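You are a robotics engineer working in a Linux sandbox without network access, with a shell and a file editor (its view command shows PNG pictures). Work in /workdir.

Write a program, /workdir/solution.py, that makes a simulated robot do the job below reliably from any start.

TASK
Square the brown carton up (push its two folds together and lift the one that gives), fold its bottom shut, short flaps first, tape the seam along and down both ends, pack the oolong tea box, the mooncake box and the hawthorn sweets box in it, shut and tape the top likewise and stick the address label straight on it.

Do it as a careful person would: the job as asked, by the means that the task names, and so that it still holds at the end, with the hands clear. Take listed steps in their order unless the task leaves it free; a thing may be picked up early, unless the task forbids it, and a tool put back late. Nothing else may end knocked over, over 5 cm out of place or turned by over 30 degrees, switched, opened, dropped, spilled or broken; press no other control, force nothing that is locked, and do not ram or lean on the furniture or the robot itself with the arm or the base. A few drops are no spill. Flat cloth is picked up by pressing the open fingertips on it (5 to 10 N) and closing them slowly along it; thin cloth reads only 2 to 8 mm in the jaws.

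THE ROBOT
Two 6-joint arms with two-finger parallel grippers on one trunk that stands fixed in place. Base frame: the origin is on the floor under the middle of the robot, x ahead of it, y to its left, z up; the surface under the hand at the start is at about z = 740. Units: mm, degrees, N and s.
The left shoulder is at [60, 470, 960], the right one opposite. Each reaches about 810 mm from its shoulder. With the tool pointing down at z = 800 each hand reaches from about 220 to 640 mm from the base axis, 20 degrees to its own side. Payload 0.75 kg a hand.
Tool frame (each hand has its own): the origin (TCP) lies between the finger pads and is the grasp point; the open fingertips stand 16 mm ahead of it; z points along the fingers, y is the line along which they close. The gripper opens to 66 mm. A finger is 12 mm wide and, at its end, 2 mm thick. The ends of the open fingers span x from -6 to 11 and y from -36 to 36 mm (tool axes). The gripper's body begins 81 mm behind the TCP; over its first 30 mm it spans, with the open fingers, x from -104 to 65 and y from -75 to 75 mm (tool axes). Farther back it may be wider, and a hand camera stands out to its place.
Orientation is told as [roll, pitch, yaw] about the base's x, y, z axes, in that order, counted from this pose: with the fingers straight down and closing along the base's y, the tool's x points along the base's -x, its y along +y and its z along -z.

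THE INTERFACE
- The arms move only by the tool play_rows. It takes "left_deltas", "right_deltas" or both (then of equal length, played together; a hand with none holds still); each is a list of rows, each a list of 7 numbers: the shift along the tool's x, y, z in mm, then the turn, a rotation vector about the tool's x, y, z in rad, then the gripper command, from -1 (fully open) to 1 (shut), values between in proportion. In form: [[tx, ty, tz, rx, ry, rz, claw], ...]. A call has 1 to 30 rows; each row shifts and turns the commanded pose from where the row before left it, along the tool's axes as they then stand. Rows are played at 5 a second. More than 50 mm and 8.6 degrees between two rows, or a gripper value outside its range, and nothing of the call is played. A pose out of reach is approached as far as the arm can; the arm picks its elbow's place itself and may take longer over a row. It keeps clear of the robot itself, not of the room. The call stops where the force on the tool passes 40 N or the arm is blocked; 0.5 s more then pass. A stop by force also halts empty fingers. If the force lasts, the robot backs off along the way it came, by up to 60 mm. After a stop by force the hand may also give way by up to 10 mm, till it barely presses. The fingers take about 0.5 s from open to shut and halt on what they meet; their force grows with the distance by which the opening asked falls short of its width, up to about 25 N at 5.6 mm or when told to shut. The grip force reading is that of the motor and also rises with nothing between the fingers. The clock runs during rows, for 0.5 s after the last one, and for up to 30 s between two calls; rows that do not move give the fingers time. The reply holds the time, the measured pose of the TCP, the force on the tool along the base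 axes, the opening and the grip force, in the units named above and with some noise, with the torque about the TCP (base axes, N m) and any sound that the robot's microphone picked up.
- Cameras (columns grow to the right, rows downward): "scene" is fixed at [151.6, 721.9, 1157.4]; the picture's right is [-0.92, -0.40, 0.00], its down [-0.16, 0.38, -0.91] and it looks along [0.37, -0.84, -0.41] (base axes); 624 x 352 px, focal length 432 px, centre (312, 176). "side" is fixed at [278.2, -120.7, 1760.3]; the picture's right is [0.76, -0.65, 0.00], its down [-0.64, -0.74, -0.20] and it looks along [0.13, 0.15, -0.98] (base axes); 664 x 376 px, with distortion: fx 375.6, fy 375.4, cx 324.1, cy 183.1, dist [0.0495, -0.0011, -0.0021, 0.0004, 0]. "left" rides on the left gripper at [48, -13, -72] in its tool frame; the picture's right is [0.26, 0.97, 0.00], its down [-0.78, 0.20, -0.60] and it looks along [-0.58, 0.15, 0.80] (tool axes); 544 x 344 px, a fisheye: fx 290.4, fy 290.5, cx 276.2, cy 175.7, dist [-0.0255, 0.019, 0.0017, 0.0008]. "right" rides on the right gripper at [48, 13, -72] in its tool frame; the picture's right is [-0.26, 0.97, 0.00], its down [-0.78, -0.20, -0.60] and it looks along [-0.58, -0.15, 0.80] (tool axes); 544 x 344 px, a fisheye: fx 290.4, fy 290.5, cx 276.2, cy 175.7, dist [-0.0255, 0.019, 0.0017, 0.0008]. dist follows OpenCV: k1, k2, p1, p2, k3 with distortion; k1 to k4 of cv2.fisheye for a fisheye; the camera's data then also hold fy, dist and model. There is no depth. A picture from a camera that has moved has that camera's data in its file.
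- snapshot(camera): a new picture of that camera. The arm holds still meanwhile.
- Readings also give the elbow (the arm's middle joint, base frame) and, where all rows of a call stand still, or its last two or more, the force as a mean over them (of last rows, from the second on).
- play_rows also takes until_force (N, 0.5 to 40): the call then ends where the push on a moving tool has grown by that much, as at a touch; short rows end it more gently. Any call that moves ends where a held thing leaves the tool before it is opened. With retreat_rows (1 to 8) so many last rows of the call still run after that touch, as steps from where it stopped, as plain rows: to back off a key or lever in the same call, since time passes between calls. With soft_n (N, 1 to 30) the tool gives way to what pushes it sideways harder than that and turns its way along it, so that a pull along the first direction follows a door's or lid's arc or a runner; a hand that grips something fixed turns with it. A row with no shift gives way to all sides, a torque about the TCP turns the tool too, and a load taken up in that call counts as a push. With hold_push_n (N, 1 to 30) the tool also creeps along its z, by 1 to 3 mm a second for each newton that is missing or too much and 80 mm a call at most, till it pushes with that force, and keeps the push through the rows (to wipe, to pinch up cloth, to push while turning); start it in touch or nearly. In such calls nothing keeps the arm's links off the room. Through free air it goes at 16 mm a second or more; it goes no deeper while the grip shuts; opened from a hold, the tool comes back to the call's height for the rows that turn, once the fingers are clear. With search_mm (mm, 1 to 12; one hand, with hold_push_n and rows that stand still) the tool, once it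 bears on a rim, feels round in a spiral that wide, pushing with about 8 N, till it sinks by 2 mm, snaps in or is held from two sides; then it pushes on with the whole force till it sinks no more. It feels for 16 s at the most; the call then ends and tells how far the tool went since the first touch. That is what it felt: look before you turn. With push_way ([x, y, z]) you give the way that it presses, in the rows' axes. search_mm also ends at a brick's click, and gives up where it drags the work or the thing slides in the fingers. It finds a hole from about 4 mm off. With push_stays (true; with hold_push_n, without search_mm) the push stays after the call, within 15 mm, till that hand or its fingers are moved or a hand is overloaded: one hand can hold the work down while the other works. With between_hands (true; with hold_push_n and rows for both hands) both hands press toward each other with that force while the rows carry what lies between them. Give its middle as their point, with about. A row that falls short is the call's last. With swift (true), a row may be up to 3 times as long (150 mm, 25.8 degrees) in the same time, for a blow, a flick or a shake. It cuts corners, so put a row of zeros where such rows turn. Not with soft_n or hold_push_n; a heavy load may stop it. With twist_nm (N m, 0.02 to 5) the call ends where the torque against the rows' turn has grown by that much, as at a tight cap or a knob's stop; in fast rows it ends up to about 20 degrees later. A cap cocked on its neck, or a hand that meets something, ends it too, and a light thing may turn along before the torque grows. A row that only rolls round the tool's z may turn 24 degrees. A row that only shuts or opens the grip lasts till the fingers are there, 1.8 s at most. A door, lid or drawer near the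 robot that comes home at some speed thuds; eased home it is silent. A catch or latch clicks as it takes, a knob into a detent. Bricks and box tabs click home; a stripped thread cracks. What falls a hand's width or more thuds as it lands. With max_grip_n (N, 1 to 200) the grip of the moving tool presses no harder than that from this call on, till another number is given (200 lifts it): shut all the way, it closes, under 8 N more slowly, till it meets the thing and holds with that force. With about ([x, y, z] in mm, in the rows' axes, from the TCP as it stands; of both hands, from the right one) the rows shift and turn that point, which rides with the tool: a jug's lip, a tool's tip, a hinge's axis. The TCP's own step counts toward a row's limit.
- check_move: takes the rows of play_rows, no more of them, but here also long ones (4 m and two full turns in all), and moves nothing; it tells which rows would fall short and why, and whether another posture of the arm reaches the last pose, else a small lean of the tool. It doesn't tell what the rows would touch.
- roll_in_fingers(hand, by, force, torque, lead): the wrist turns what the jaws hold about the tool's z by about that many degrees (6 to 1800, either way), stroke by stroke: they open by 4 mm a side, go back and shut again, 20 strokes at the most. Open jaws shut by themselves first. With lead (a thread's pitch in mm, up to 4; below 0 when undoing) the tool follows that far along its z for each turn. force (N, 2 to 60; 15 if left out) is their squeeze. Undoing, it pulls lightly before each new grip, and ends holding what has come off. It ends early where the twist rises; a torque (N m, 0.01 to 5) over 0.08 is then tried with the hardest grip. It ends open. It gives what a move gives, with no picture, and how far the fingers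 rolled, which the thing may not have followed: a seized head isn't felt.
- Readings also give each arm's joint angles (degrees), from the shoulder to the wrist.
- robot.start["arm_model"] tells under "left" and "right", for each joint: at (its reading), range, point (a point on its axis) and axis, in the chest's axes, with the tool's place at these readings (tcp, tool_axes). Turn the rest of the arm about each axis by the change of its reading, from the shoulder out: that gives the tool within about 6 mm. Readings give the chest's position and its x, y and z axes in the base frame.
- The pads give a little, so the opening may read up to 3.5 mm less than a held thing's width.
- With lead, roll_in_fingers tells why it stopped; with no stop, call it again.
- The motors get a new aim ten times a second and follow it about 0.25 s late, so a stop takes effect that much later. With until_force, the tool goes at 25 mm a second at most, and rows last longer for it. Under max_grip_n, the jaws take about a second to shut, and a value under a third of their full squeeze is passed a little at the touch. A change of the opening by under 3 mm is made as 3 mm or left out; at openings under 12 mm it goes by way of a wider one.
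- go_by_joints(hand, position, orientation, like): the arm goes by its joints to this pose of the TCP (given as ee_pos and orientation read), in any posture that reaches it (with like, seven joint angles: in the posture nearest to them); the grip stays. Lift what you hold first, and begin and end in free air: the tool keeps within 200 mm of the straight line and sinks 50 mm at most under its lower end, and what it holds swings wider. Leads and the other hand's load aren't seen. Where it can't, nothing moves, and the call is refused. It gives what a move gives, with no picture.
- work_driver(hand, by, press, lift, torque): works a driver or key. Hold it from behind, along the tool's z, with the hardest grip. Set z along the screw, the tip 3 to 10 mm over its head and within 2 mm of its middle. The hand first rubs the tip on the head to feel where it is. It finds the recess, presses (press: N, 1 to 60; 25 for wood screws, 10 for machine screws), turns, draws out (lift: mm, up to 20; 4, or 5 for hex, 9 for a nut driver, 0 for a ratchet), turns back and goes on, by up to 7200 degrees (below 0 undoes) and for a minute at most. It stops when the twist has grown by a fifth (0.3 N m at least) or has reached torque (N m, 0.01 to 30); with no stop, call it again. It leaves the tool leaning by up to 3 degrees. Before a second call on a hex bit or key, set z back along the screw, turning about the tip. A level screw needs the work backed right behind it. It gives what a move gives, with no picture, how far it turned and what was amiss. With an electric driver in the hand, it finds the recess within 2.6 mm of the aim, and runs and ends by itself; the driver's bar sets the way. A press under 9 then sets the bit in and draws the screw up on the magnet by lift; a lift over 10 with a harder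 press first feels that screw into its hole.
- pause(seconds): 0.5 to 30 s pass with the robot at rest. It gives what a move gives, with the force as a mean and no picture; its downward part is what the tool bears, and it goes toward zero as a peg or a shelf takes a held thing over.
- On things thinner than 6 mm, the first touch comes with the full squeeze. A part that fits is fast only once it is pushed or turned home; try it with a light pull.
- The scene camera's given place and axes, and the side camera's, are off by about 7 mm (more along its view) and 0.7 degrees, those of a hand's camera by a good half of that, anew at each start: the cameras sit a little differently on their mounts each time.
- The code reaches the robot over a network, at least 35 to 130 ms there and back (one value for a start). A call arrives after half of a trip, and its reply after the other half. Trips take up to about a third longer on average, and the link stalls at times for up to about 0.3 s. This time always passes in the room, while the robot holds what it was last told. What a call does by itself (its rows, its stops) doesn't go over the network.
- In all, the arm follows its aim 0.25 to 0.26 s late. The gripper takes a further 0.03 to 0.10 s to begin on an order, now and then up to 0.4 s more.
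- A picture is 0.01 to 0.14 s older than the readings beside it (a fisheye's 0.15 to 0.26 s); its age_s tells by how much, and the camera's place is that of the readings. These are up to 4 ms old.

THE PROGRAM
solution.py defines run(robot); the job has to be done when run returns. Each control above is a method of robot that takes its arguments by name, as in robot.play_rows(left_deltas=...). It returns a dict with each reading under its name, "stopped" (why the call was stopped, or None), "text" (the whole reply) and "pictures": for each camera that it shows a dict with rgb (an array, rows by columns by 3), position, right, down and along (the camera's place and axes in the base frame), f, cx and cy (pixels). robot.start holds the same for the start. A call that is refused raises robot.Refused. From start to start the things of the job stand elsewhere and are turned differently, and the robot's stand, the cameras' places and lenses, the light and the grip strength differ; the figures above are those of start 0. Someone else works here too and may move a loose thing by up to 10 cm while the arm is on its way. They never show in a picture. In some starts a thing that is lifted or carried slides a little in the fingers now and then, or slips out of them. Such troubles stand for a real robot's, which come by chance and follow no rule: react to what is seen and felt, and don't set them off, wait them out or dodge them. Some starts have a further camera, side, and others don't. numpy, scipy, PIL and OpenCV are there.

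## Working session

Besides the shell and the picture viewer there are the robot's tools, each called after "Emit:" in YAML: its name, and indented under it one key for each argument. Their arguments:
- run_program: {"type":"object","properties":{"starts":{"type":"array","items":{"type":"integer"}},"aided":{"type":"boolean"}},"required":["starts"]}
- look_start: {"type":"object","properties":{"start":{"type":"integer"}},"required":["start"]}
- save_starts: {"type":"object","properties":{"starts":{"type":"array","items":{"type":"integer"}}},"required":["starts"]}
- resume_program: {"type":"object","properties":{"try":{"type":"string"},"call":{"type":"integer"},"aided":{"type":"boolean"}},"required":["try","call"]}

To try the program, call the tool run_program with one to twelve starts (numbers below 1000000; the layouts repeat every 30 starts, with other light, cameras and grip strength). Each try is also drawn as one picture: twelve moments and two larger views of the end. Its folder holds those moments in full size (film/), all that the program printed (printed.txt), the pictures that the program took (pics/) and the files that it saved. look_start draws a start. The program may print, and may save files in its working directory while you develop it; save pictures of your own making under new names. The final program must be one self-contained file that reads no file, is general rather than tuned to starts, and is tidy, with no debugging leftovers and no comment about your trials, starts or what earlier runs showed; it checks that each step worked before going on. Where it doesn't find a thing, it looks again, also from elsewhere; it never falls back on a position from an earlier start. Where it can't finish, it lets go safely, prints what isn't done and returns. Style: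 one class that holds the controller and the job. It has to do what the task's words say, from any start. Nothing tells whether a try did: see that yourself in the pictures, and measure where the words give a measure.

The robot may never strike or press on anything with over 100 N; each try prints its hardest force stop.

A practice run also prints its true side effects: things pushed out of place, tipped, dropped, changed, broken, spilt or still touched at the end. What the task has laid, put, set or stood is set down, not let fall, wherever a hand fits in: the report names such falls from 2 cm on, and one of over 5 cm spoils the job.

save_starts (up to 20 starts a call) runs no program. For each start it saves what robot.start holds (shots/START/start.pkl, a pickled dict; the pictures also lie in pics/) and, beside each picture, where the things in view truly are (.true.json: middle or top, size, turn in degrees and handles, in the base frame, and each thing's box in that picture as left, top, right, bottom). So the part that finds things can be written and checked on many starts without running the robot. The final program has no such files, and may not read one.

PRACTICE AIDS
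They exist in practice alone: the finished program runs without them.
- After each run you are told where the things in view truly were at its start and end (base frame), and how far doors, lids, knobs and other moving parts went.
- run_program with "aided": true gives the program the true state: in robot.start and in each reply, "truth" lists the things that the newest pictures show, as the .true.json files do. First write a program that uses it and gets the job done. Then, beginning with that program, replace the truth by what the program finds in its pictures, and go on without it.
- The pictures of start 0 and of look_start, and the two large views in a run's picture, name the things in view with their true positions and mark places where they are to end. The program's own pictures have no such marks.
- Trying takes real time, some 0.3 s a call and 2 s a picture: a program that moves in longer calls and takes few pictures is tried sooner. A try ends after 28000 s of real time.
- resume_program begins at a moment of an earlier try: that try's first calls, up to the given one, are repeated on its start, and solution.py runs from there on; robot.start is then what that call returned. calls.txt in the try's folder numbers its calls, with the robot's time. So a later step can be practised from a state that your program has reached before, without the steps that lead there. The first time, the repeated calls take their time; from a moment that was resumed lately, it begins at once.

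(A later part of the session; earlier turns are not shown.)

```bash
cd /workdir; cat dev/src/50_carton.py
```

```text
    # -------------------------------------------------------------------- the opened carton

    def find_carton(self, form, guesses, hands=HANDS):
        """Finds the opened carton, whose shape is form(*angles), from guesses (x, y, heading, *angles).

        An angle that is guessed as 90 or 180 is held there.
        """
        def finder(views):
            found = []
            for moved, guess in itertools.product((False, True), guesses):
                if moved:
                    guess = search_near(views, form(*guess[3:]), guess, CARTON_COLOURS)
                spread = (15, 15, 8, *np.where(np.isin(guess[3:].round(1), (90, 180)), .001, 10))
                found.append(fit(lambda v: placed(form(*v[3:]), v), guess, spread, views, CARTON_COLOURS))
                if found[-1][1] > .85 or len(found) >= len(guesses) and max(entry[1] for entry in found) > .7:
                    break
            values, support = max(found, key=lambda entry: entry[1])
            return (form(*values[3:]), values) if support > .6 else None

        self.things['carton'] = self.insist(finder, 'carton', hands)
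        return self.things['carton'][1]

    def find_standing(self, *flaps, near=None, hands=HANDS):
        """Finds the standing carton. flaps are guesses of its upper flaps' angles."""
        near = self.things['carton'][1] if near is None else near
        return self.find_carton(lambda *upper: standing_carton(self.level, upper),
                                [vec(*near[:3], *upper) for upper in flaps or [near[3:]]], hands)

    def square(self):
        """Opens the flat or half open carton into a tube."""
        if self.things['carton'][0] is FLAT:
            self.lay_out()
            flat = self.things['carton'][1]
            self.things['carton'] = lying_carton(2), vec(*placed(-70 * AHEAD, flat)[:2], flat[2], 0)
        self.raise_walls(self.things['carton'][1], *[(10, 33, 4), (7, 29, 8), (13, 37, 12)][self.attempt % 3])

    def is_square(self):
        shape, pose = self.things['carton']
        if shape is not FLAT:
            pushed = vec(*placed(130 * AHEAD, pose)[:2], pose[2], 88)
            corner = self.find_carton(lying_carton, [pushed, *(vec(*pose[:3], angle) for angle in (2, 25, 50))])[3]
            if 8 < corner < 140:
                return corner > 82
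        self.find_again('carton')
        return False

    def raise_walls(self, pose, left_tilt, right_tilt, overlap):
        """Pushes the two folds together, swings the one that gives up, and presses it well past the square.

        A fold that is already off the table is met by the fingertips' ends, which overlap it by so much.
        """
        across, start = heading(pose[2]), pose[3]
        ground = {hand: 0 for hand in HANDS}

        def spoke(angle):
            return across * cos(angle) + UP * sin(angle)

        def fingers(angle, gap=0, lift=0, squeeze=0, swing=0, weight=0):
            """Late in the swing the left hand pushes the lower wall on, under the fold."""
            push = swing * spoke(angle + 90) - squeeze * spoke(angle)
            slid = 140 * max(0, cos(75) - cos(angle))
            tilts = (np.interp(angle, (30, 80, 115), (left_tilt, 28, 46)),
                     np.interp(angle, (30, 60, 90, 115), (right_tilt, 45, 35, 15)))
            height = 12 * sin(tilts[0]) + np.interp(angle, (0, 45, 75), (0, 2, 12))
            foot = placed(vec(slid - 100 - gap - 3 * sin(angle), 0, height + lift), pose)
            fold = placed(vec(slid + 100, 0, 3 + 5 * cos(angle) + lift), pose) + (140 + gap) * spoke(angle)
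            fold += (start > 4) * overlap * spoke(angle + 90)
            block = -push * (1, 1, 0) + min(3, slid) * across - np.interp(angle, (20, 60), (5, 0)) * UP * (lift == 0)
            return {LEFT: tip_aim(foot + ground[LEFT], facing(pose[2], tilts[0]), opening(20), block, -1),
                    RIGHT: tip_aim(fold + ground[RIGHT], facing(pose[2] + 180, tilts[1]), opening(20), push - UP * weight, -1)}

        def both(*stages):
            return {hand: [stage[hand] for stage in stages] for hand in HANDS}

        def swinging(*angles):
            return both(*(fingers(angle, 0, 0, np.interp(angle, (20, 60, 90, 115), (20, 13, 9, 12)),
                                  np.interp(angle, (80, 115), (5, 8))) for angle in angles))

        def gripped():
            """Whether the carton is between the hands: a finger that has slipped off runs ahead."""
            return (self.lag(LEFT) - self.lag(RIGHT)) @ across < 38

        def past_square():
            return (self.pose(RIGHT)[0] - self.pose(LEFT)[0]) @ across < 205

        def pressing(angles, weight):
            """From where the right hand is, past the square, along the arc of the fold."""
            place = self.pose(RIGHT)[0]
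            first = 90 + np.degrees(np.arccos(np.clip((place[2] - TABLE - 22) / 140, .7, .95)))
            return [aim(place + 140 * (spoke(angle) - spoke(first)), push=-weight * UP) for angle in angles]

        self.travel(fingers(start, 14, 100))
        self.go(both(fingers(start, 14, 15)), rest=1)
        self.settle(*HANDS, within=2)
        self.go(both(fingers(start, 14, -5)), CREEP, rest=2)
        ground.update({hand: UP * (np.clip(self.lag(hand)[2], 0, 9) - 7) for hand in (HANDS if start < 4 else (LEFT,))})
        self.go(both(fingers(start, 14, weight=3), fingers(start, squeeze=6, weight=4),
                     fingers(start, squeeze=20 if start < 10 else 12, weight=4)), CREEP, rest=1)
        if (gripped() and self.move(swinging(start + 6, start + 14, start + 22), CREEP, rest=1) and gripped()
                and (self.move(swinging(*np.linspace(min(start + 30, 117), 117, 10)), 55, rest=1) or past_square())):
            self.move({RIGHT: [aim(self.pose(RIGHT)[0], push=-12 * UP)]}, CREEP)
            self.move({LEFT: [self.shifted(LEFT, rise * UP - back * across, push=NO_PUSH)
                              for rise, back in ((0, 0), (5, 30), (110, 125))]}, SLOW)
            self.move({RIGHT: pressing((134,), 12)}, CREEP, rest=1)
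            self.bear({RIGHT: -14 * UP})
            self.wait(18)
            self.move({RIGHT: [*pressing((125, 112, 100), 4), aim(push=NO_PUSH)]}, CREEP)
            self.go({RIGHT: [self.shifted(RIGHT, 30 * UP + 15 * across), self.shifted(RIGHT, 70 * UP + 120 * across)]})
        else:
            self.move({hand: [self.shifted(hand, 15 * UP - 30 * SIDE[hand] * across, push=NO_PUSH),
                              self.shifted(hand, 120 * UP - 60 * SIDE[hand] * across)] for hand in HANDS}, SLOW)

    def stand_up(self):
        """Pinches the upper flap of the lying carton and sets the carton on its far end."""
        pose = self.things['carton'][1]
        start = vec(*placed(70 * cos(pose[3]) * AHEAD, pose)[:2], wrap(pose[2] + 180))
        skew = np.clip(55 - start[2], -18, 18)
        grip = frame(vec(sin(skew), 0, -cos(skew)), -LEFTWARD)

        def holding(tipped, lead=0, lift=0, back=0, claw=None):
            spot = STANDING_POSE + (start - STANDING_POSE) * tipped / 90
            middle = placed(UP * (ON_FLAPS * cos(tipped) + 73 * sin(tipped) + lift), spot)
            axes = turn(UP, spot[2]) @ turn(AHEAD, lead - tipped) @ grip
            flap = turn(UP, spot[2]) @ turn(AHEAD, -tipped) @ vec(0, -71.5, LONG_HINGE + 24)
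            return aim(middle + flap - back * axes[:, 2] * (1, 1, tipped < 45), axes, claw)

        steep = np.interp(start[0], (380, 425), (9, 0))  # to stay over the shelf
        self.travel({LEFT: holding(90, 30 + steep / 2, 90, 100, OPEN)})
        self.go({LEFT: [holding(90, 24 + steep / 2, 12, 95), holding(90, 18 + steep, 5, 45)]})
        self.go({LEFT: [holding(90, 10 + steep, 2)]}, SLOW, rest=1)
        self.settle(LEFT, within=2)
        self.pinch(LEFT)
        self.go({LEFT: [holding(tipped, steep * tipped / 90, 30) for tipped in range(75, -1, -15)]})
        self.go({LEFT: [holding(0, 2, -1)]}, CREEP, rest=1)
        self.go({LEFT: [aim(claw=opening(36))]}, rest=2)
        self.go({LEFT: [self.shifted(LEFT, -95 * self.goal[LEFT]['axes'][:, 2])]})

    def pinch(self, hand):
        self.go({hand: [aim(claw=SHUT)]}, rest=5, max_grip_n=200)
        if not self.holds(hand, 4, 2):
            raise RuntimeError('the flap is not between the fingers')

    def is_standing(self):
        """Whether the carton stands on its open flaps, or still lies."""
        lying, self.level = self.things['carton'][1], ON_FLAPS
        pose = self.find_carton(lambda *angles: standing_carton(ON_FLAPS, angles) if angles[1:] else lying_carton(*angles),
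                                [vec(*STANDING_POSE, *STRAIGHT), lying, vec(*STANDING_POSE - (0, 0, 180), lying[3])])
        return len(pose) > 4

    def at_flap(self, wall, angle, radius, gap, along=0):
        """A point gap outside an upper flap that stands at an angle, and the flap's outward normal.

        wall is the outward direction of the flap's wall in the carton's axes.
        """
        pose = self.things['carton'][1]
        half, hinge = (100, SHORT_HINGE) if wall[0] else (70, LONG_HINGE)
        normal = wall * cos(angle) + UP * sin(angle)
        point = wall * (half - radius * sin(angle)) + UP * (self.level + hinge + radius * cos(angle))
        point = point + gap * normal + along * (LEFTWARD if wall[0] else AHEAD)
        return placed(point, pose), turn(UP, pose[2]) @ normal

    def place_carton(self, target):
        """Pinches the left flap of the standing carton and moves the carton to a pose.

        A flap that is spread wide is lifted by the closing fingers, which keeps the hand off the shelf.
        """
        for _ in range(4):
            pose = self.things['carton'][1]
            if norm(pose[:2] - target[:2]) < 12 and abs(pose[2] - target[2]) < 4:
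                return
            angle = pose[5] + np.clip(-45 - pose[5], 0, 17)
            axes = turn(UP, pose[2]) @ turn(AHEAD, angle) @ facing(180, 0)
            place, _ = self.at_flap(LEFTWARD, angle, 35, 1.5)
            self.travel({LEFT: aim(place - 110 * axes[:, 2], axes, OPEN)})
            self.go({LEFT: [aim(place - 60 * axes[:, 2])]})
            self.go({LEFT: [aim(place)]}, SLOW, rest=1)
            self.pinch(LEFT)
            swing = turn(UP, target[2] - pose[2])
            end = placed(0 * UP, target) + swing @ (place - placed(0 * UP, pose))
            self.go({LEFT: [aim(place + 6 * UP), aim(end + 6 * UP, swing @ axes), aim(end)]}, SLOW, rest=1)
            self.go({LEFT: [aim(claw=opening(50))]}, rest=2)
            self.go({LEFT: [self.shifted(LEFT, -90 * self.goal[LEFT]['axes'][:, 2])]})
            self.find_standing(near=vec(*target, *pose[3:]))
        raise RuntimeError('the carton does not come into place')

    def fold_short_flaps(self, hold):
        """Folds both short flaps in as far as they go and holds them there, so that they stay level."""
        angle_of = self.things['carton'][1][2]

        def finger(hand, angle, radius=50, gap=5, force=0):
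            tilt = np.interp(angle, (95, 140), (25, 13))
            place, normal = self.at_flap(SIDE[hand] * AHEAD, angle, radius, gap, -20)
            axes = turn(UP, angle_of) @ turn(LEFTWARD, tilt * SIDE[hand]) @ facing(-90, 12)
            return tip_aim(place, axes, SHUT, -force * normal)

        self.travel({hand: finger(hand, 0, 130, 40) for hand in HANDS})
        self.go({hand: [finger(hand, 0, 48, 25)] for hand in HANDS})
        self.go({hand: [finger(hand, 0, 48), *(finger(hand, angle, force=7) for angle in range(13, 144, 13))]
                 for hand in HANDS}, SLOW, rest=1)
        self.go({hand: [finger(hand, 146, force=11)] for hand in HANDS}, SLOW)
        self.wait(hold)
        self.go({hand: [finger(hand, 130), finger(hand, 105), finger(hand, 80), finger(hand, 30, 110)]
                 for hand in HANDS})

    def fold_long_flaps(self):
        """Folds both long flaps shut and leaves the right hand holding them down astride the seam."""
        pose = self.things['carton'][1]
        start = {LEFT: pose[5], RIGHT: pose[3]}
        axes = {LEFT: facing(pose[2] - 110, 45), RIGHT: facing(pose[2] + 40, 45)}

        def finger(hand, angle, radius=52, gap=0, force=0):
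            gap += 8 + np.interp(angle, (-60, -20, 0), (8, 0, 0))
            place, normal = self.at_flap(SIDE[hand] * LEFTWARD, angle, radius, gap, 68)
            return tip_aim(place, axes[hand], SHUT, -force * normal)

        self.travel({hand: finger(hand, start[hand], 105, 60) for hand in HANDS})
        self.go({hand: [finger(hand, start[hand], gap=25)] for hand in HANDS})
        self.go({hand: [finger(hand, start[hand]),
                        *(finger(hand, angle, force=max(4, angle / 10)) for angle in np.linspace(start[hand], 90, 11)[1:])]
                 for hand in HANDS}, SLOW, rest=1)
        self.bear({hand: -9 * UP for hand in HANDS})
        if max(self.pose(hand)[0][2] - finger(hand, 90)['place'][2] for hand in HANDS) > 9:
            raise RuntimeError('the long flaps do not lie flat')
        self.go({RIGHT: [self.shifted(RIGHT, 9 * UP, push=NO_PUSH), self.astride(HOLD_AT, 0, 9), aim()]}, CREEP)
        self.go({RIGHT: [self.astride(HOLD_AT, 15)]}, CREEP, rest=1)
        self.go({LEFT: [self.shifted(LEFT, 100 * UP + 60 * heading(pose[2] + 90), push=NO_PUSH)]})

    def astride(self, along, force, lift=0):
        """The waypoint of the right hand with a fingertip on each side of the seam."""
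        pose = self.things['carton'][1]
        return tip_aim(placed(vec(along, 0, self.level + ON_BOTTOM + lift), pose), facing(pose[2] + 40, 45),
                       opening(60), -force * UP, 1)

    def turn_over(self):
        """Pushes the carton clear of the shelf and rolls it on by quarter turns, squeezed between its long walls.

        The right hand's shut fingers are the pivot. The left hand's two fingertips bear and turn
        the carton, for which they must stand nearly square on its wall.
        """
        pose = self.things['carton'][1]
        start, done = pose[:3], 90 if len(pose) == 4 and pose[3] > 45 else 0

        def squeezing(hand, rolled, wrist=0, lift=0, gap=0, force=0, pushed=1):
            spot = start + (ROLLING_POSE - start) * pushed
            if hand == LEFT:
                tilt = 52 + 31 * pushed
                axes = turn(UP, spot[2]) @ turn(LEFTWARD, wrist) @ facing(-90, tilt)
            else:
                tilt, axes = 52, facing(90 + spot[2] / 8, 52)
            place = vec(0, SIDE[hand] * (73 + gap + 6 * cos(tilt)), pivot_height(rolled) + lift + 13 * (1 - pushed))
            push = -force * SIDE[hand] * heading(spot[2] + 90)
            return tip_aim(placed(place, spot), axes, OPEN if hand == LEFT else SHUT, push)

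        def both(*stages):
            return {hand: [squeezing(hand, *stage) for stage in stages] for hand in HANDS}

        near = squeezing(LEFT, done, lift=60, gap=45, pushed=0)
        self.travel({RIGHT: squeezing(RIGHT, done, lift=90, gap=50, pushed=0)})
        self.by_joints(LEFT, inverse(LEFT, near['place'], near['axes'], ROLLING_POSTURE))
        self.go(both((done, 0, 0, 15, 0, 0)))
        self.go(both(*((done, 0, 0, 0, 4, pushed) for pushed in (0, .3, .6)), (done, 0, 0, 0, 2), (done, 0, 0, 12)), CREEP)
        for first in range(done, 180, 90):
            last = first + 90
            self.go(both((first, 0, 0, 15), (first, first, 0, 12)), rest=1)
            self.settle(*HANDS, within=2)
            self.go(both((first, first), (first, first, 0, 0, SQUEEZE)), CREEP, rest=1)
            self.go(both(*((first + part, first - part, 20, 0, SQUEEZE) for part in range(0, 91, 15))), SLOW)
            self.go(both((last, first - 90, -2, 0, SQUEEZE), (last, first - 90), (last, first - 90, 0, 15)), CREEP)
        self.go(both((180, 0, 70, 35, 0, .8), (180, 0, 140, 50, 0, .6)))

    def is_upright(self):
        """Whether the carton stands on its taped bottom, or on an end wall, or still on its open flaps."""
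        guesses = [vec(*ROLLING_POSE, rolled) for rolled in (180, 90, 0)]
        pose = self.find_carton(rolled_carton, [*guesses, vec(*self.things['carton'][1][:3], 0)])
        if pose[3] > 135:
            self.level = ON_BOTTOM
            self.things['carton'] = standing_carton(ON_BOTTOM, STRAIGHT), vec(*pose[:3], *STRAIGHT)
        return pose[3] > 135

    def spread_flaps(self):
        """Bends both long flaps outward, so that a hand fits into the carton."""
        def finger(hand, angle, radius=52, gap=0, force=0):
            gap += np.interp(angle, (-20, 0), (4, 9))
            place, normal = self.at_flap(SIDE[hand] * LEFTWARD, angle, radius, -gap)
            axes = facing(self.things['carton'][1][2] + 90 + 90 * SIDE[hand], 32, np.interp(angle, (-100, -40), (-18, 0)))
            return tip_aim(place, axes, SHUT, force * normal)

        self.place_carton(WORK_POSE)
        bends = np.linspace(-12, -106 - 12 * min(self.attempt, 2), 9)
        self.travel({hand: finger(hand, 0, 130, 10) for hand in HANDS})
        self.go({hand: [finger(hand, 0, gap=10)] for hand in HANDS}, SLOW)
        self.go({hand: [finger(hand, 0), *(finger(hand, angle, force=9) for angle in bends)] for hand in HANDS},
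                SLOW, rest=1)
        self.wait(4)
        self.go({hand: [finger(hand, -95), finger(hand, -70), finger(hand, -45), finger(hand, -35, 130)] for hand in HANDS})

    def is_spread(self):
        pose = self.find_standing(*((right, 0, left, 0) for right, left in [(-60, -60), (-35, -35), (-60, 0), (0, -60), (0, 0)]))
        return max(pose[3], pose[5]) < -50
```

```bash
cd /workdir; cat dev/src/40_table.py; cat dev/wrap.py | head -150
```

```text
    # ---------------------------------------------------------------------------- the table

    def survey(self):
        """Calibrates, finds the things, and maps what else stands on the table."""
        views = self.calibrate()
        for name, finder in self.finders().items():
            self.things[name] = finder(views[12:]) or self.insist(finder, name)
        marks = [(FLAT, CARTON_COLOURS, self.things['carton'][1]), (LABEL, (WHITE,), self.things['feeder'][1]),
                 *((self.things[name][0], BOXES[name][:1], self.things[name][1]) for name in BOXES)]
        self.adjust(views, marks, (12, 6, 3, 3))
        for name, finder in self.finders().items():
            self.things[name] = finder(views[12:]) or self.things[name]
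        self.gun_home = self.things['gun'][1]
        known = np.any([footprint(placed(*thing), 10) for thing in self.things.values()], 0)
        self.table_top = cv2.medianBlur(np.uint8((share(views, 0, (TABLE_TOP,)) > .2) | known), 5) > 0
        behind = room(self.table_top | (PLAN[..., 0] < 500))
        self.furniture = np.where(behind > 0, np.minimum(20 + 1.4 * behind, 270), 0)
        self.furniture[PLAN[..., 0] < SHELF_FRONT] = SHELF_HEIGHT

    def finders(self):
        """For each thing, what turns views into its (shape, pose), or into None."""
        return {'carton': self.find_flat, 'gun': self.find_gun, 'feeder': self.find_feeder,
                **{name: lambda views, name=name: self.find_box(name, views) for name in BOXES}}

    def find_gun(self, views):
        """The tape gun. The three values of its pose are followed by those of the way it lies."""
        allowed = (PLAN[..., 1] > 0) & ~footprint(placed(*self.things['carton']), 30)
        found = []
        for lie in GUN_LIES:
            red, tape = gun_parts(lie)
            parts = [(part, share(views, np.percentile(part[..., 2], 70) - 2, colours))
                     for group, colours in ((red, (RED,)), (tape, (RED, TAPE, YELLOW))) for part in group]
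            pose, score = search(parts, range(0, 360, 6), allowed)
            pose, support = fit(lambda v: placed(np.concatenate(red), v), pose, (15, 15, 8), views, (RED,), NEARBY)
            if score > (.4 if lie == ON_PLATE else .48) and support > .5:
                found.append((score + support, lying_gun(GUN_BULK, lie), vec(*pose, *lie)))
                if lie == ON_PLATE and score + support > 1.35:
                    break
        return max(found, key=lambda entry: entry[0])[1:] if found else None

    def find_feeder(self, views):
        parts = [(LABEL, share(views, 75, (WHITE,))), (FEEDER, share(views, 60, (WHITE, GREY, DARK)))]
        pose, score = search(parts, range(-90, 90, 5), room(share(views, 0, (TABLE_TOP,)) > .5) < 70)
        pose, support = fit(lambda v: placed(LABEL, v), pose, (15, 15, 10), views, (WHITE,), NEARBY)
        return (np.concatenate([LABEL, FEEDER]), pose) if score > .5 and support > .5 else None

    def find_box(self, name, views):
        """A box on the table, lying flat or, after a fall, on another face."""
        colour, (length, width, height) = BOXES[name]
        allowed = ~footprint(placed(*self.things['gun']), 10)
        found = []
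        for size in (length, width, height), (length, height, width), (width, height, length):
            shape = box_shape(size)
            pose, score = search([(shape, share(views, .8 * size[2], (colour,)))], range(0, 180, 6), allowed)
            clear = showing(views, placed(shape, pose), (colour,))
            pose, support = fit(lambda v: placed(shape, v), pose, (15, 15, 15), clear, (colour,), NEARBY)
            found.append((support - .15 * (size[2] != height), shape, pose) if score > .18 else (0,))
            if found[-1][0] > .75:
                break
        support, *box = max(found, key=lambda entry: entry[0])
        return tuple(box) if support > .5 else None

    def relief(self, *without):
        """The height of what stands on each cell of the plan, with a margin round it."""
        heights = self.furniture
        for name, (shape, pose) in self.things.items():
            if name not in without:
                heights = np.maximum(heights, footprint(placed(shape, pose), 4) * shape[..., 2].max())
        return heights

    def is_clear(self, hand, waypoint, width, relief):
        """Whether a hand reaches a waypoint without meeting anything in a relief."""
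        points = waypoint['place'] + hand_points(width) @ waypoint['axes'].T
        return reaches(hand, waypoint) and (points[:, 2] - TABLE - lookup(relief, cells(points), 0)).min() > 3

    # -------------------------------------------------------------------------------- boxes

    def box_grips(self, name, tilts, sideways=(0,)):
        """The ways to take a box across its width, best first: (hand, point, axes) in its own frame."""
        shape, pose = self.things[name]
        length, width, height = np.ptp(shape, axis=(0, 1))
        relief = self.relief(name)
        grips = []
        for hand, tilt, side, shift, flip in itertools.product(HANDS, tilts, sideways, (0, .25, -.25), (0, 180)):
            axes = facing(flip, tilt, side)
            grip = hand, turn(UP, flip) @ vec(shift * length, 0, height - 2 - abs(tilt) / 5), axes
            if self.can_hold(grip, pose, width, relief):
                roll = inverse(hand, *self.gripping(grip, pose).values())[5]
                cost = abs(tilt) + 2 * abs(side) + 60 * abs(shift) + 60 * (hand == LEFT) + abs(roll) / 50
                grips.append((cost, grip))
        return [grip for _, grip in sorted(grips, key=lambda entry: entry[0])]

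    def gripping(self, grip, pose, lift=0):
        _, point, axes = grip
        return aim(placed(point, pose) + UP * lift, turn(UP, pose[2]) @ axes)

    def can_hold(self, grip, pose, width, relief):
        return all(self.is_clear(grip[0], self.gripping(grip, pose, lift), min(66, width + 14), relief)
                   for lift in (0, HOVER))

    def take_box(self, name, grip):
        """Takes a box and lifts it. False, with the hand open above it, if it moved or slipped."""
        hand, (shape, pose) = grip[0], self.things[name]
        width = np.ptp(shape[..., 1])
        above = self.gripping(grip, pose, HOVER)
        behind = aim(above['place'] + 35 * above['axes'][:, 0], above['axes'])
        self.travel({hand: {**(behind if reaches(hand, behind) else above), 'claw': OPEN}}, rest=2)
        seen, support = fit(lambda v: placed(shape, v), pose, (6, 6, 6), self.look(hand), BOXES[name][:1], NEARBY)
        if support > .65:
            pose = seen
        else:
            self.find_again(name)
            change = self.things[name][1] - pose
            if norm(change[:2]) + abs(wrap(change[2], 180)) > 10:
                return False
            self.travel({hand: above})
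        self.things[name] = shape, pose
        self.go({hand: [self.gripping(grip, pose, 30)]}, rest=1)
        self.settle(hand)
        held = self.move({hand: [self.gripping(grip, pose)]}, CREEP, until_force=22) and self.lag(hand)[2] < 6
        if held:
            self.move({hand: [aim(claw=SHUT)]}, rest=5, max_grip_n=BOX_GRIP)
            held = self.holds(hand, width) and self.move({hand: [self.gripping(grip, pose, HOVER)]})
        if not (held and self.holds(hand, width)):
            self.move({hand: [aim(claw=OPEN), aim(), self.gripping(grip, pose, HOVER)]}, SLOW)
            return False
        self.held_box = name, grip
        return True

    def set_box_down(self, pose):
        """Carries the held box to a pose on the table."""
        name, grip = self.held_box
        hand, shape = grip[0], self.things[name][0]
        self.travel({hand: self.gripping(grip, pose, HOVER)})
        self.go({hand: [self.gripping(grip, pose, 30)]})
        self.go({hand: [self.gripping(grip, pose, 2)]}, CREEP)
        self.things[name] = shape, pose
        self.release(hand, np.ptp(shape[..., 1]), HOVER)

    def holds(self, hand, width, within=5):
        return abs(self.width(hand) - width + 1.3) < within

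    def release(self, hand, width, lift):
        """Rests what the hand holds on what is under it, opens a little and rises."""
        self.bear({hand: -3 * UP})
        self.held_box = None
        self.go({hand: [aim(claw=max(OPEN, opening(width + 10)))]}, rest=2)
        self.go({hand: [self.shifted(hand, 35 * UP, push=NO_PUSH)]}, SLOW)
        self.go({hand: [self.shifted(hand, (lift - 35) * UP)]})

    def find_again(self, name, hands=HANDS):
        self.things[name] = self.insist(self.finders()[name], name, hands)

    def parking(self, name, grip, zone):
        """The best pose outside a zone at which a grip can set a box down and an upright one take it."""
        hand, shape = grip[0], self.things[name][0]
        relief = self.relief(name)
        space = room((relief > 0) | ~self.table_top | zone)
        rim = corners(np.linspace(-1, 1, 5), (-1, 0, 1), (0,)) * np.ptp(shape, axis=(0, 1)) / 2
        poses = corners(np.arange(280, 560, 20), np.arange(100, 580, 20) * SIDE[hand], np.arange(-180, 180, 30))
        free = np.array([lookup(space, cells(placed(rim, pose)), 0).min() for pose in poses])
        cost = norm(poses[:, :2] - PARKING[hand]) - 8 * np.minimum(free, 45)
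        cost += np.abs(wrap(poses[:, 2] - self.things[name][1][2])) / 4
        upright = [(hand, UP * (shape[..., 2].max() - 2), facing(flip, PACKING_TILT)) for flip in (0, 180)]
        for pose in poses[free > 12][np.argsort(cost[free > 12])]:
            if self.can_hold(grip, pose, 60, relief) and any(self.can_hold(way, pose, 60, relief) for way in upright):
                return pose
        return None

    def shift_box(self, name, zone):
        """One try at moving a box out of a zone, to where a hand takes it from straight above."""
        grips = self.box_grips(name, (0, 15, -15, 30, -30, 45, -45), (0, 10, -10))
        if not grips:
            shape, pose = self.things[name]
            hand = LEFT if pose[1] > 0 else RIGHT
            self.draw(name, UP * shape[..., 2].max(), hand, SHOULDER[hand], 60, 4)
            return self.find_again(name)
        for keep_out, grip in itertools.product((zone, False), grips[:4]):
            pose = self.parking(name, grip, keep_out)
            if pose is not None:
                break
        else:
            raise RuntimeError(f'there is no room to set the {name} down')
        if not self.take_box(name, grip):
            return self.find_again(name)
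        self.set_box_down(pose)
        if grip[0] == LEFT:
            self.retire(LEFT)

    def draw(self, name, spot, hand, toward, distance, force):
        """Draws a thing that no grip reaches by the freest way toward a place, under a fingertip on a spot of its top."""
        shape, pose = self.things[name]
        top = placed(spot, pose)
        space = room(self.relief(name) > 12)
        rim = placed(shape, pose).reshape(-1, 3)
        shifts = {veer: distance * heading(bearing(toward[:2] - top[:2]) + veer) for veer in range(-75, 76, 15)}
        veer = max(shifts, key=lambda veer: min(15, lookup(space, cells(rim + shifts[veer]), 0).min()) - abs(veer) / 10)
        self.drag({hand: [top, top + shifts[veer]]}, force)

    def drag(self, tracks, force):
        """Presses shut fingertips on the first points of {hand: points} and draws them along the rest."""
        def touching(hand, point):
            hinge = unit(np.cross(UP, SHOULDER[hand] - point))
            for tilt in range(0, 46, 3):
                waypoint = tip_aim(point + UP * 6 * sin(tilt), turn(hinge, tilt) @ TOOL_DOWN, SHUT)
                if all(reaches(hand, aim(waypoint['place'] + UP * lift, waypoint['axes']), 6) for lift in (0, 80)):
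                    break
            return waypoint

        paths = {hand: [touching(hand, point) for point in points] for hand, points in tracks.items()}
        self.travel({hand: {**path[0], 'place': path[0]['place'] + 80 * UP} for hand, path in paths.items()})
        self.go({hand: [self.shifted(hand, -60 * UP)] for hand in paths})
        self.go({hand: [self.shifted(hand, -17 * UP)] for hand in paths}, CREEP)
        self.bear({hand: -force * UP for hand in paths})
        self.go({hand: [self.shifted(hand, point['place'] - path[0]['place'], axes=point['axes']) for point in path[1:]]
                 for hand, path in paths.items()}, SLOW)
        self.go({hand: [aim(push=NO_PUSH), self.shifted(hand, 80 * UP)] for hand in paths})

    def clear_zone(self, zone):
        """Moves the boxes out of a zone."""
        for attempt in range(12):
            inside = [name for name in BOXES if (footprint(placed(*self.things[name])) & zone).any()]
            if not inside:
                return
            inside.sort(key=lambda name: norm(self.things[name][1][:2] - PARKING[RIGHT]))
            self.shift_box(inside[attempt // 4 % len(inside)], zone)
        raise RuntimeError('a box is in the way')

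    # ---------------------------------------------------------------------- the flat carton

    def plan_slide(self, last):
        """Poses along which the flat carton slides, clear of what must stay, till it can be squared at a heading.

        Returns their cost and the poses.
        """
        start = self.things['carton'][1]
        space = room(self.relief('carton', *BOXES) > 0)
        places = corners(np.arange(320, 520, 10), np.arange(-40, 260, 10))
        angles = np.linspace(start[2], last, 5 + int(abs(start[2] - last) / 7))[1:]

        def crowding(points, angle):
            spots = places[:, None] + (points @ turn(UP, angle).T)[:, :2]
            return 30 * np.maximum(0, 22 - lookup(space, cells(spots), 0).min(1)) ** 2

        steps = norm(places[:, None] - places) ** 2
        cost, parents = norm(places - start[:2]) ** 2, []
        for angle in angles[:-1]:
            total = (cost + crowding(FLAT_RIM, angle))[:, None] + steps
            parents.append(total.argmin(0))
            cost = total.min(0)
        cost += 4 * crowding(SQUARING_ROOM, last) + norm(places - SQUARING_POSE[:2]) ** 2
        path = [cost.argmin()]
        for parent in parents[::-1]:
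            path.insert(0, parent[path[0]])
        cost = cost.min() + 6 * (last - SQUARING_POSE[2]) ** 2 + 30 * abs(last - start[2])
        return cost, np.vstack([start, np.column_stack([places[path], angles])])

    def slide(self, path):
        """Slides the flat carton along a path of poses under two fingertips."""
        spots = corners(np.arange(-150, 151, 10), np.arange(-100, 101, 10), (10,))
        tracks = np.stack([placed(spots, pose) for pose in path], 1)
        costs = {hand: norm(tracks[..., :2] - (380, 100 * SIDE[hand])).max(1) for hand in HANDS}
        apart = (tracks[:, None, :, 1] - tracks[None, :, :, 1]).min(2)
        cost = costs[LEFT][:, None] + 2 * costs[RIGHT] + 20 * np.maximum(0, 175 - apart)
        self.drag(dict(zip(HANDS, tracks[list(np.unravel_index(cost.argmin(), cost.shape))])), 6)

    def lay_out(self):
        """Brings the flat carton to where it can be squared, with the boxes out of the way."""
        for _ in range(8):
            _, path = min(map(self.plan_slide, SQUARING_POSE[2] + np.arange(-14, 8, 7)), key=lambda plan: plan[0])
            zone = np.any([footprint(placed(FLAT, pose), 12) for pose in path[1:]], 0)
            zone |= footprint(placed(FINGER_LANE, path[-1]), 12) | (norm(PLAN - WORK_POSE[:2]) < 200)
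            self.clear_zone(zone)
            views = self.look_from(REST)
            moved = False
            for name, finder in self.finders().items():
                before = self.things[name][1]
                self.things[name] = finder(views) or self.things[name]
                moved |= norm(self.things[name][1][:2] - before[:2]) > 15
            if moved:
                continue
            if norm(path[-1, :2] - path[0, :2]) < 18 and abs(path[-1, 2] - path[0, 2]) < 6:
                return
            self.slide(path[np.abs(path[:, 2] - path[0, 2]) < 56])
            self.find_again('carton')
        raise RuntimeError('the flat carton does not come into place')

"""dev wrapper: state saving for resume, truth, pictures"""
import sys,os,pickle,glob,time,traceback; sys.path.insert(0,'/workdir/dev')
import job; from job import *
np.set_printoptions(precision=1,suppress=True,linewidth=170)
class Spy:
    def __init__(s,robot): s.r=robot; s.start=robot.start; s.Refused=robot.Refused; s.n=0; s.truth={}; s.last=robot.start; s.note(robot.start)
    def note(s,r):
        for t in r.get('truth',[]): s.truth[t['name']]=t
        if 'left_ee_pos' in r: s.last=r
    def __getattr__(s,k):
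        def call(**kw):
            r=getattr(s.r,k)(**kw); s.n+=1; s.note(r)
            if k!='snapshot':
                odd=[l[:200] for l in r['text'].split('\n') if l and not l.startswith(('left_','right_','clock','chest','left joints','right joints','stops so far'))]
                if odd: print('   !!#%d'%s.n,odd)
            return r
        return call
def key(r): return np.r_[r['clock']*8,np.array(r['left_ee_pos'])+r['right_ee_pos'],r['left_joint angles']]
def begin(robot,n='*',cls=Packer):
    spy=Spy(robot); P=cls(spy); P.done=0
    if robot.start['clock']>0:
        fs=sorted(glob.glob('/workdir/dev/st2/*_%s.key'%n),key=os.path.getmtime,reverse=True)
        f=min(fs,key=lambda f:np.abs(np.loadtxt(f)-key(robot.start)).sum().round()); st=pickle.load(open(f[:-4]+'.pkl','rb'))
        spy.n,spy.truth=st.pop('_n'),st.pop('_truth'); P.__dict__.update(st); P.reading=robot.start
        if n!='*': [P.stay(h) for h in HANDS]
        if 'gun' in P.things and len(P.things['gun'][1])==3: P.things['gun']=P.things['gun'][0],vec(*P.things['gun'][1],*ON_PLATE); P.gun_home=None
        if 'carton' in P.things and len(P.things['carton'][1])==3: P.things['carton']=FLAT,P.things['carton'][1]
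    return P
def mark(P,tag=''):
    if getattr(P,'dry',False): return
    P.wait(.5); os.makedirs('/workdir/dev/st2',exist_ok=True); f='/workdir/dev/st2/%d_%d'%(time.time()*100,P.robot.n)
    st={k:v for k,v in P.__dict__.items() if k not in('robot',) and not callable(v)}; st['reading']={k:v for k,v in P.reading.items() if k not in('pictures',)}
    pickle.dump(dict(st,_n=P.robot.n,_truth=P.robot.truth),open(f+'.pkl','wb')); np.savetxt(f+'.key',key(P.reading))
    print('== call %d t=%.0f %s'%(P.robot.n,P.reading['clock'],tag))
def show(P,tag='',hs=HANDS):
    f=lambda v:' '.join('%.0f'%x for x in v)
    print('  #%d'%P.robot.n,tag,' || '.join('%s %s lag %s F %s w %.1f'%(h[0],f(P.pose(h)[0]),f(P.lag(h)),f(P.reading.get(h+'_mean force',P.reading[h+'_wrist_force'])),P.width(h)) for h in hs))
def ang(P):
    if not P.robot.truth: return
    T=P.robot.truth; c=T.get('brown carton',{})
    print('      T',c.get('centre'),c.get('yaw'),c.get('tilt'),' '.join(''.join(w[0] if w!='back' else 'k' for w in n.split()[2:] if w!='flap')+'=%d'%t['now'] for n,t in sorted(T.items()) if 'now' in t))
def tell(P,*keys):
    for n,t in P.robot.truth.items():
        if any(k in n for k in keys) and 'goal' not in n: print('      T',n.replace('brown carton ',''),t.get('centre',t.get('top')),*[f'{k}={t[k]}' for k in('yaw','tilt','now','foot_top_z') if k in t])
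def trueflat(P):
    from pnp import truepose
    v=truepose(P.robot.truth); return vec(*(v[:2]+70*heading(v[2])[:2]),v[2])
def draw(views,shape,colours=None,name=None,cols=4,w=460):
    ims=[]
    for v in views:
        im=cv2.resize(v['rgb'][...,::-1],None,fx=2,fy=2)
        for s in (shape if isinstance(shape,list) else [shape]):
            for u in outline(v,s)[1]: cv2.circle(im,tuple(np.int32((u+.25)*2*16)),24,(255,0,255),-1,cv2.LINE_AA,4)
        ims.append(cv2.resize(im,(w,w*344//544),interpolation=cv2.INTER_AREA))
    ims+=[ims[0]*0]*(-len(ims)%cols); cv2.imwrite(name,np.vstack([np.hstack(ims[i:i+cols]) for i in range(0,len(ims),cols)]))
PAL=np.array([(150,200,150),(60,100,150),(0,140,255),(0,255,255),(0,0,255),(0,130,0),(128,128,128),(0,0,0),(255,255,255)],np.uint8)
def crops(views,shape,name,size=220,cols=6,classes=True,pad=20):
    ims=[]
    for v in views:
        px=project(v,shape.reshape(-1,3)); c=(px.max(0)+px.min(0))/2; r=np.ptp(px,axis=0).max()/2+pad
        if not(0<c[0]<v['rgb'].shape[1] and 0<c[1]<v['rgb'].shape[0]): continue
        k=size/(2*r); M=np.array([[k,0,size/2-k*c[0]],[0,k,size/2-k*c[1]]])
        for src in (v['rgb'][...,::-1],PAL[v['colour']])[:1+classes]:
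            im=cv2.warpAffine(src,M,(size,size))
            for u in outline(v,shape)[1]: cv2.circle(im,tuple(np.int32((M@np.r_[u,1])*16)),20,(255,0,255),-1,cv2.LINE_AA,4)
            ims.append(im)
    ims+=[ims[0]*0]*(-len(ims)%cols); cv2.imwrite(name,np.vstack([np.hstack(ims[i:i+cols]) for i in range(0,len(ims),cols)]))
def trace(P,moves=True,fits=True):
    """prints after each move and fit"""
    real=job.fit; mv=P.move
    def f(*a,**k):
        r=real(*a,**k)
        if len(r[0])<10: print('    fit',sys._getframe(1).f_code.co_qualname.split('.')[1],r[0],'%.2f'%r[1])
        else: print('    calib %.2f'%r[1])
        return r
    if fits: job.fit=f
    def m(paths,*a,**k):
        r=mv(paths,*a,**k); fr=sys._getframe(1)
        while fr.f_code.co_name in('go','settle','bear','travel','m','split'): name=fr.f_code.co_name; fr=fr.f_back
        if P.verbose and (P.verbose is True or fr.f_code.co_name in P.verbose): show(P,'%s:%d'%(fr.f_code.co_name[:12],fr.f_lineno),list(paths)); P.extra()
        return r
    P.move=m; P.verbose=moves; P.extra=lambda:ang(P)
    lk=P.look
    def look(*c):
        V=lk(*c); P.__dict__.setdefault('_n_looks',0); pickle.dump([{k:v for k,v in w.items() if k not in('light',)} for w in V],open('views%03d.pkl'%P.robot.n,'wb')); return V
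    P.look=look
def loadviews(f):
    V=pickle.load(open(f,'rb'))
    for v in V: sort_colours(v,None)
    return V
def steps(P,*S):
    for name,f in S:
        if name=='lay': P.lay_out(); P.lay_out=lambda:0; mark(P,name); continue
        try: f()
        except Exception as e: print('FAIL',name,repr(e),[x.lineno for x in traceback.extract_tb(sys.exc_info()[2])][1:]); return False
        mark(P,name); ang(P)
    return True
_ang=ang
def ang(P):
    T=P.robot.truth; c=T.get('brown carton')
    if c: print('      T %d %d %d y%d t%d'%(*c['centre'],c['yaw'],c.get('tilt',0)),' '.join(''.join(w[0] if w!='back' else 'k' for w in n.split()[2:] if w!='flap')+'=%d'%t['now'] for n,t in sorted(T.items()) if 'now' in t and abs(t['now'])>2 and not n.endswith(('back wall','right wall'))))
def gun(P):
    t=P.robot.truth.get('red tape gun')
    if t: print('      T gun %d %d %d y%d t%d'%(*t['centre'],t['yaw'],t.get('tilt',0)),end='')
    if P.gun_grip is not None:
        p,Q=P.pose(LEFT); m=p+Q@P.gun_grip[0]; r=p+Q@(P.gun_grip[0]+P.gun_grip[1]@GUN_ROLLER); c=P.things['carton'][1]
        print(' model-true',(m-t['centre']).round(),'roller',((r-placed(UP*(P.level+ON_BOTTOM),c))@turn(UP,c[2])).round(),end='')
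    print()
def gun(P):
    t=P.robot.truth.get('red tape gun'); c=P.robot.truth.get('brown carton')
    if not t: return
    s='      T gun '
    if P.gun_grip is not None and c:
        p,Q=P.pose(LEFT); m=p+Q@P.gun_grip[0]; G=Q@P.gun_grip[1]
        h=vec(*t['handles'][0])-t['centre']; hm=G@vec(-93.7,-19,0); Gt=turn(np.cross(unit(hm),unit(h)),57.3)@G
        R=turn(UP,P.things['carton'][1][2]); a=P.things['carton'][1][2]; a=a+wrap(c['yaw']-a,180); Rt=turn(UP,a)
        side=np.sign((vec(*c['centre'])-placed(0*UP,P.things['carton'][1]))@R[:,1]); mid=vec(*c['centre'])-71.5*side*Rt[:,1]+UP*54
        s+='true-model %s rot %s roller %s true %s'%(((t['centre']-m)@G).round(),(turn_of(G.T@Gt))[1:].round(),P.roller().round(),((t['centre']+Gt@GUN_ROLLER-mid)@Rt).round())
    else: s+='%d %d %d y%d t%d'%(*t['centre'],t['yaw'],t.get('tilt',0))
    print(s)
def strip(views,pose,level,name,extra=()):
    """the seam unrolled, one row a view"""
    u,a=np.meshgrid(np.arange(-205,205,.4),np.arange(60,-60,-.8))
    pts=placed(np.dstack([np.clip(u,-103,103),a,level+ON_BOTTOM-np.maximum(0,np.abs(u)-103)]),pose); rows=[]
    for v in views:
        px=project(v,pts).astype(np.float32); im=cv2.remap(v['rgb'][...,::-1],px[...,0],px[...,1],cv2.INTER_CUBIC)
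        e=(v['eye']-placed(0*UP,pose))@heading(pose[2]); im[(np.abs(u)>103)&(e*np.sign(u)<110)]=0
        for x in(-153,-103,103,153): cv2.line(im,(int((x+205)/.4),0),(int((x+205)/.4),15),(255,0,255))
        cv2.putText(im,v['camera'],(5,30),0,.5,(255,255,255)); rows.append(im)
    cv2.imwrite(name,np.vstack(rows))
def fine(P,names,per=1,pics=False):
    """plays the waypoints of these methods one by one, with prints"""
    mv=P.move; P._shots=[]
    def split(paths,speed=BRISK,rest=0,**k):
        a=(speed,); k['rest']=rest
        stack=[f.name for f in traceback.extract_stack()]
        if not set(stack)&set(names) or set(stack)&{'travel','insist'}: return mv(paths,*a,**k)
        n=len(next(iter(paths.values())))
        for i in range(0,n,per):
            r=mv({h:w[i:i+per] for h,w in paths.items()},*a,**(k if i+per>=n else {**k,'rest':0})); show(P,'',list(paths)); ang(P)
            if pics: P._shots.append([P.robot.snapshot(camera=c)['pictures'][c]['rgb'] for c in pics])
            if not r: return False
        return True
    P.move=split
def sheet(P,name,w=320,cols=4):
    ims=[cv2.resize(im[...,::-1],(w,w*9//16),interpolation=cv2.INTER_AREA) for s in P._shots for im in s]
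    ims+=[ims[0]*0]*(-len(ims)%cols); cv2.imwrite(name,np.vstack([np.hstack(ims[i:i+cols]) for i in range(0,len(ims),cols)]))
def roller(P):
    """true and believed roller in the carton's frame (from the top's middle)"""
    P.robot.snapshot(camera='scene'); t=P.robot.truth.get('red tape gun'); c=P.robot.truth.get('brown carton')
```

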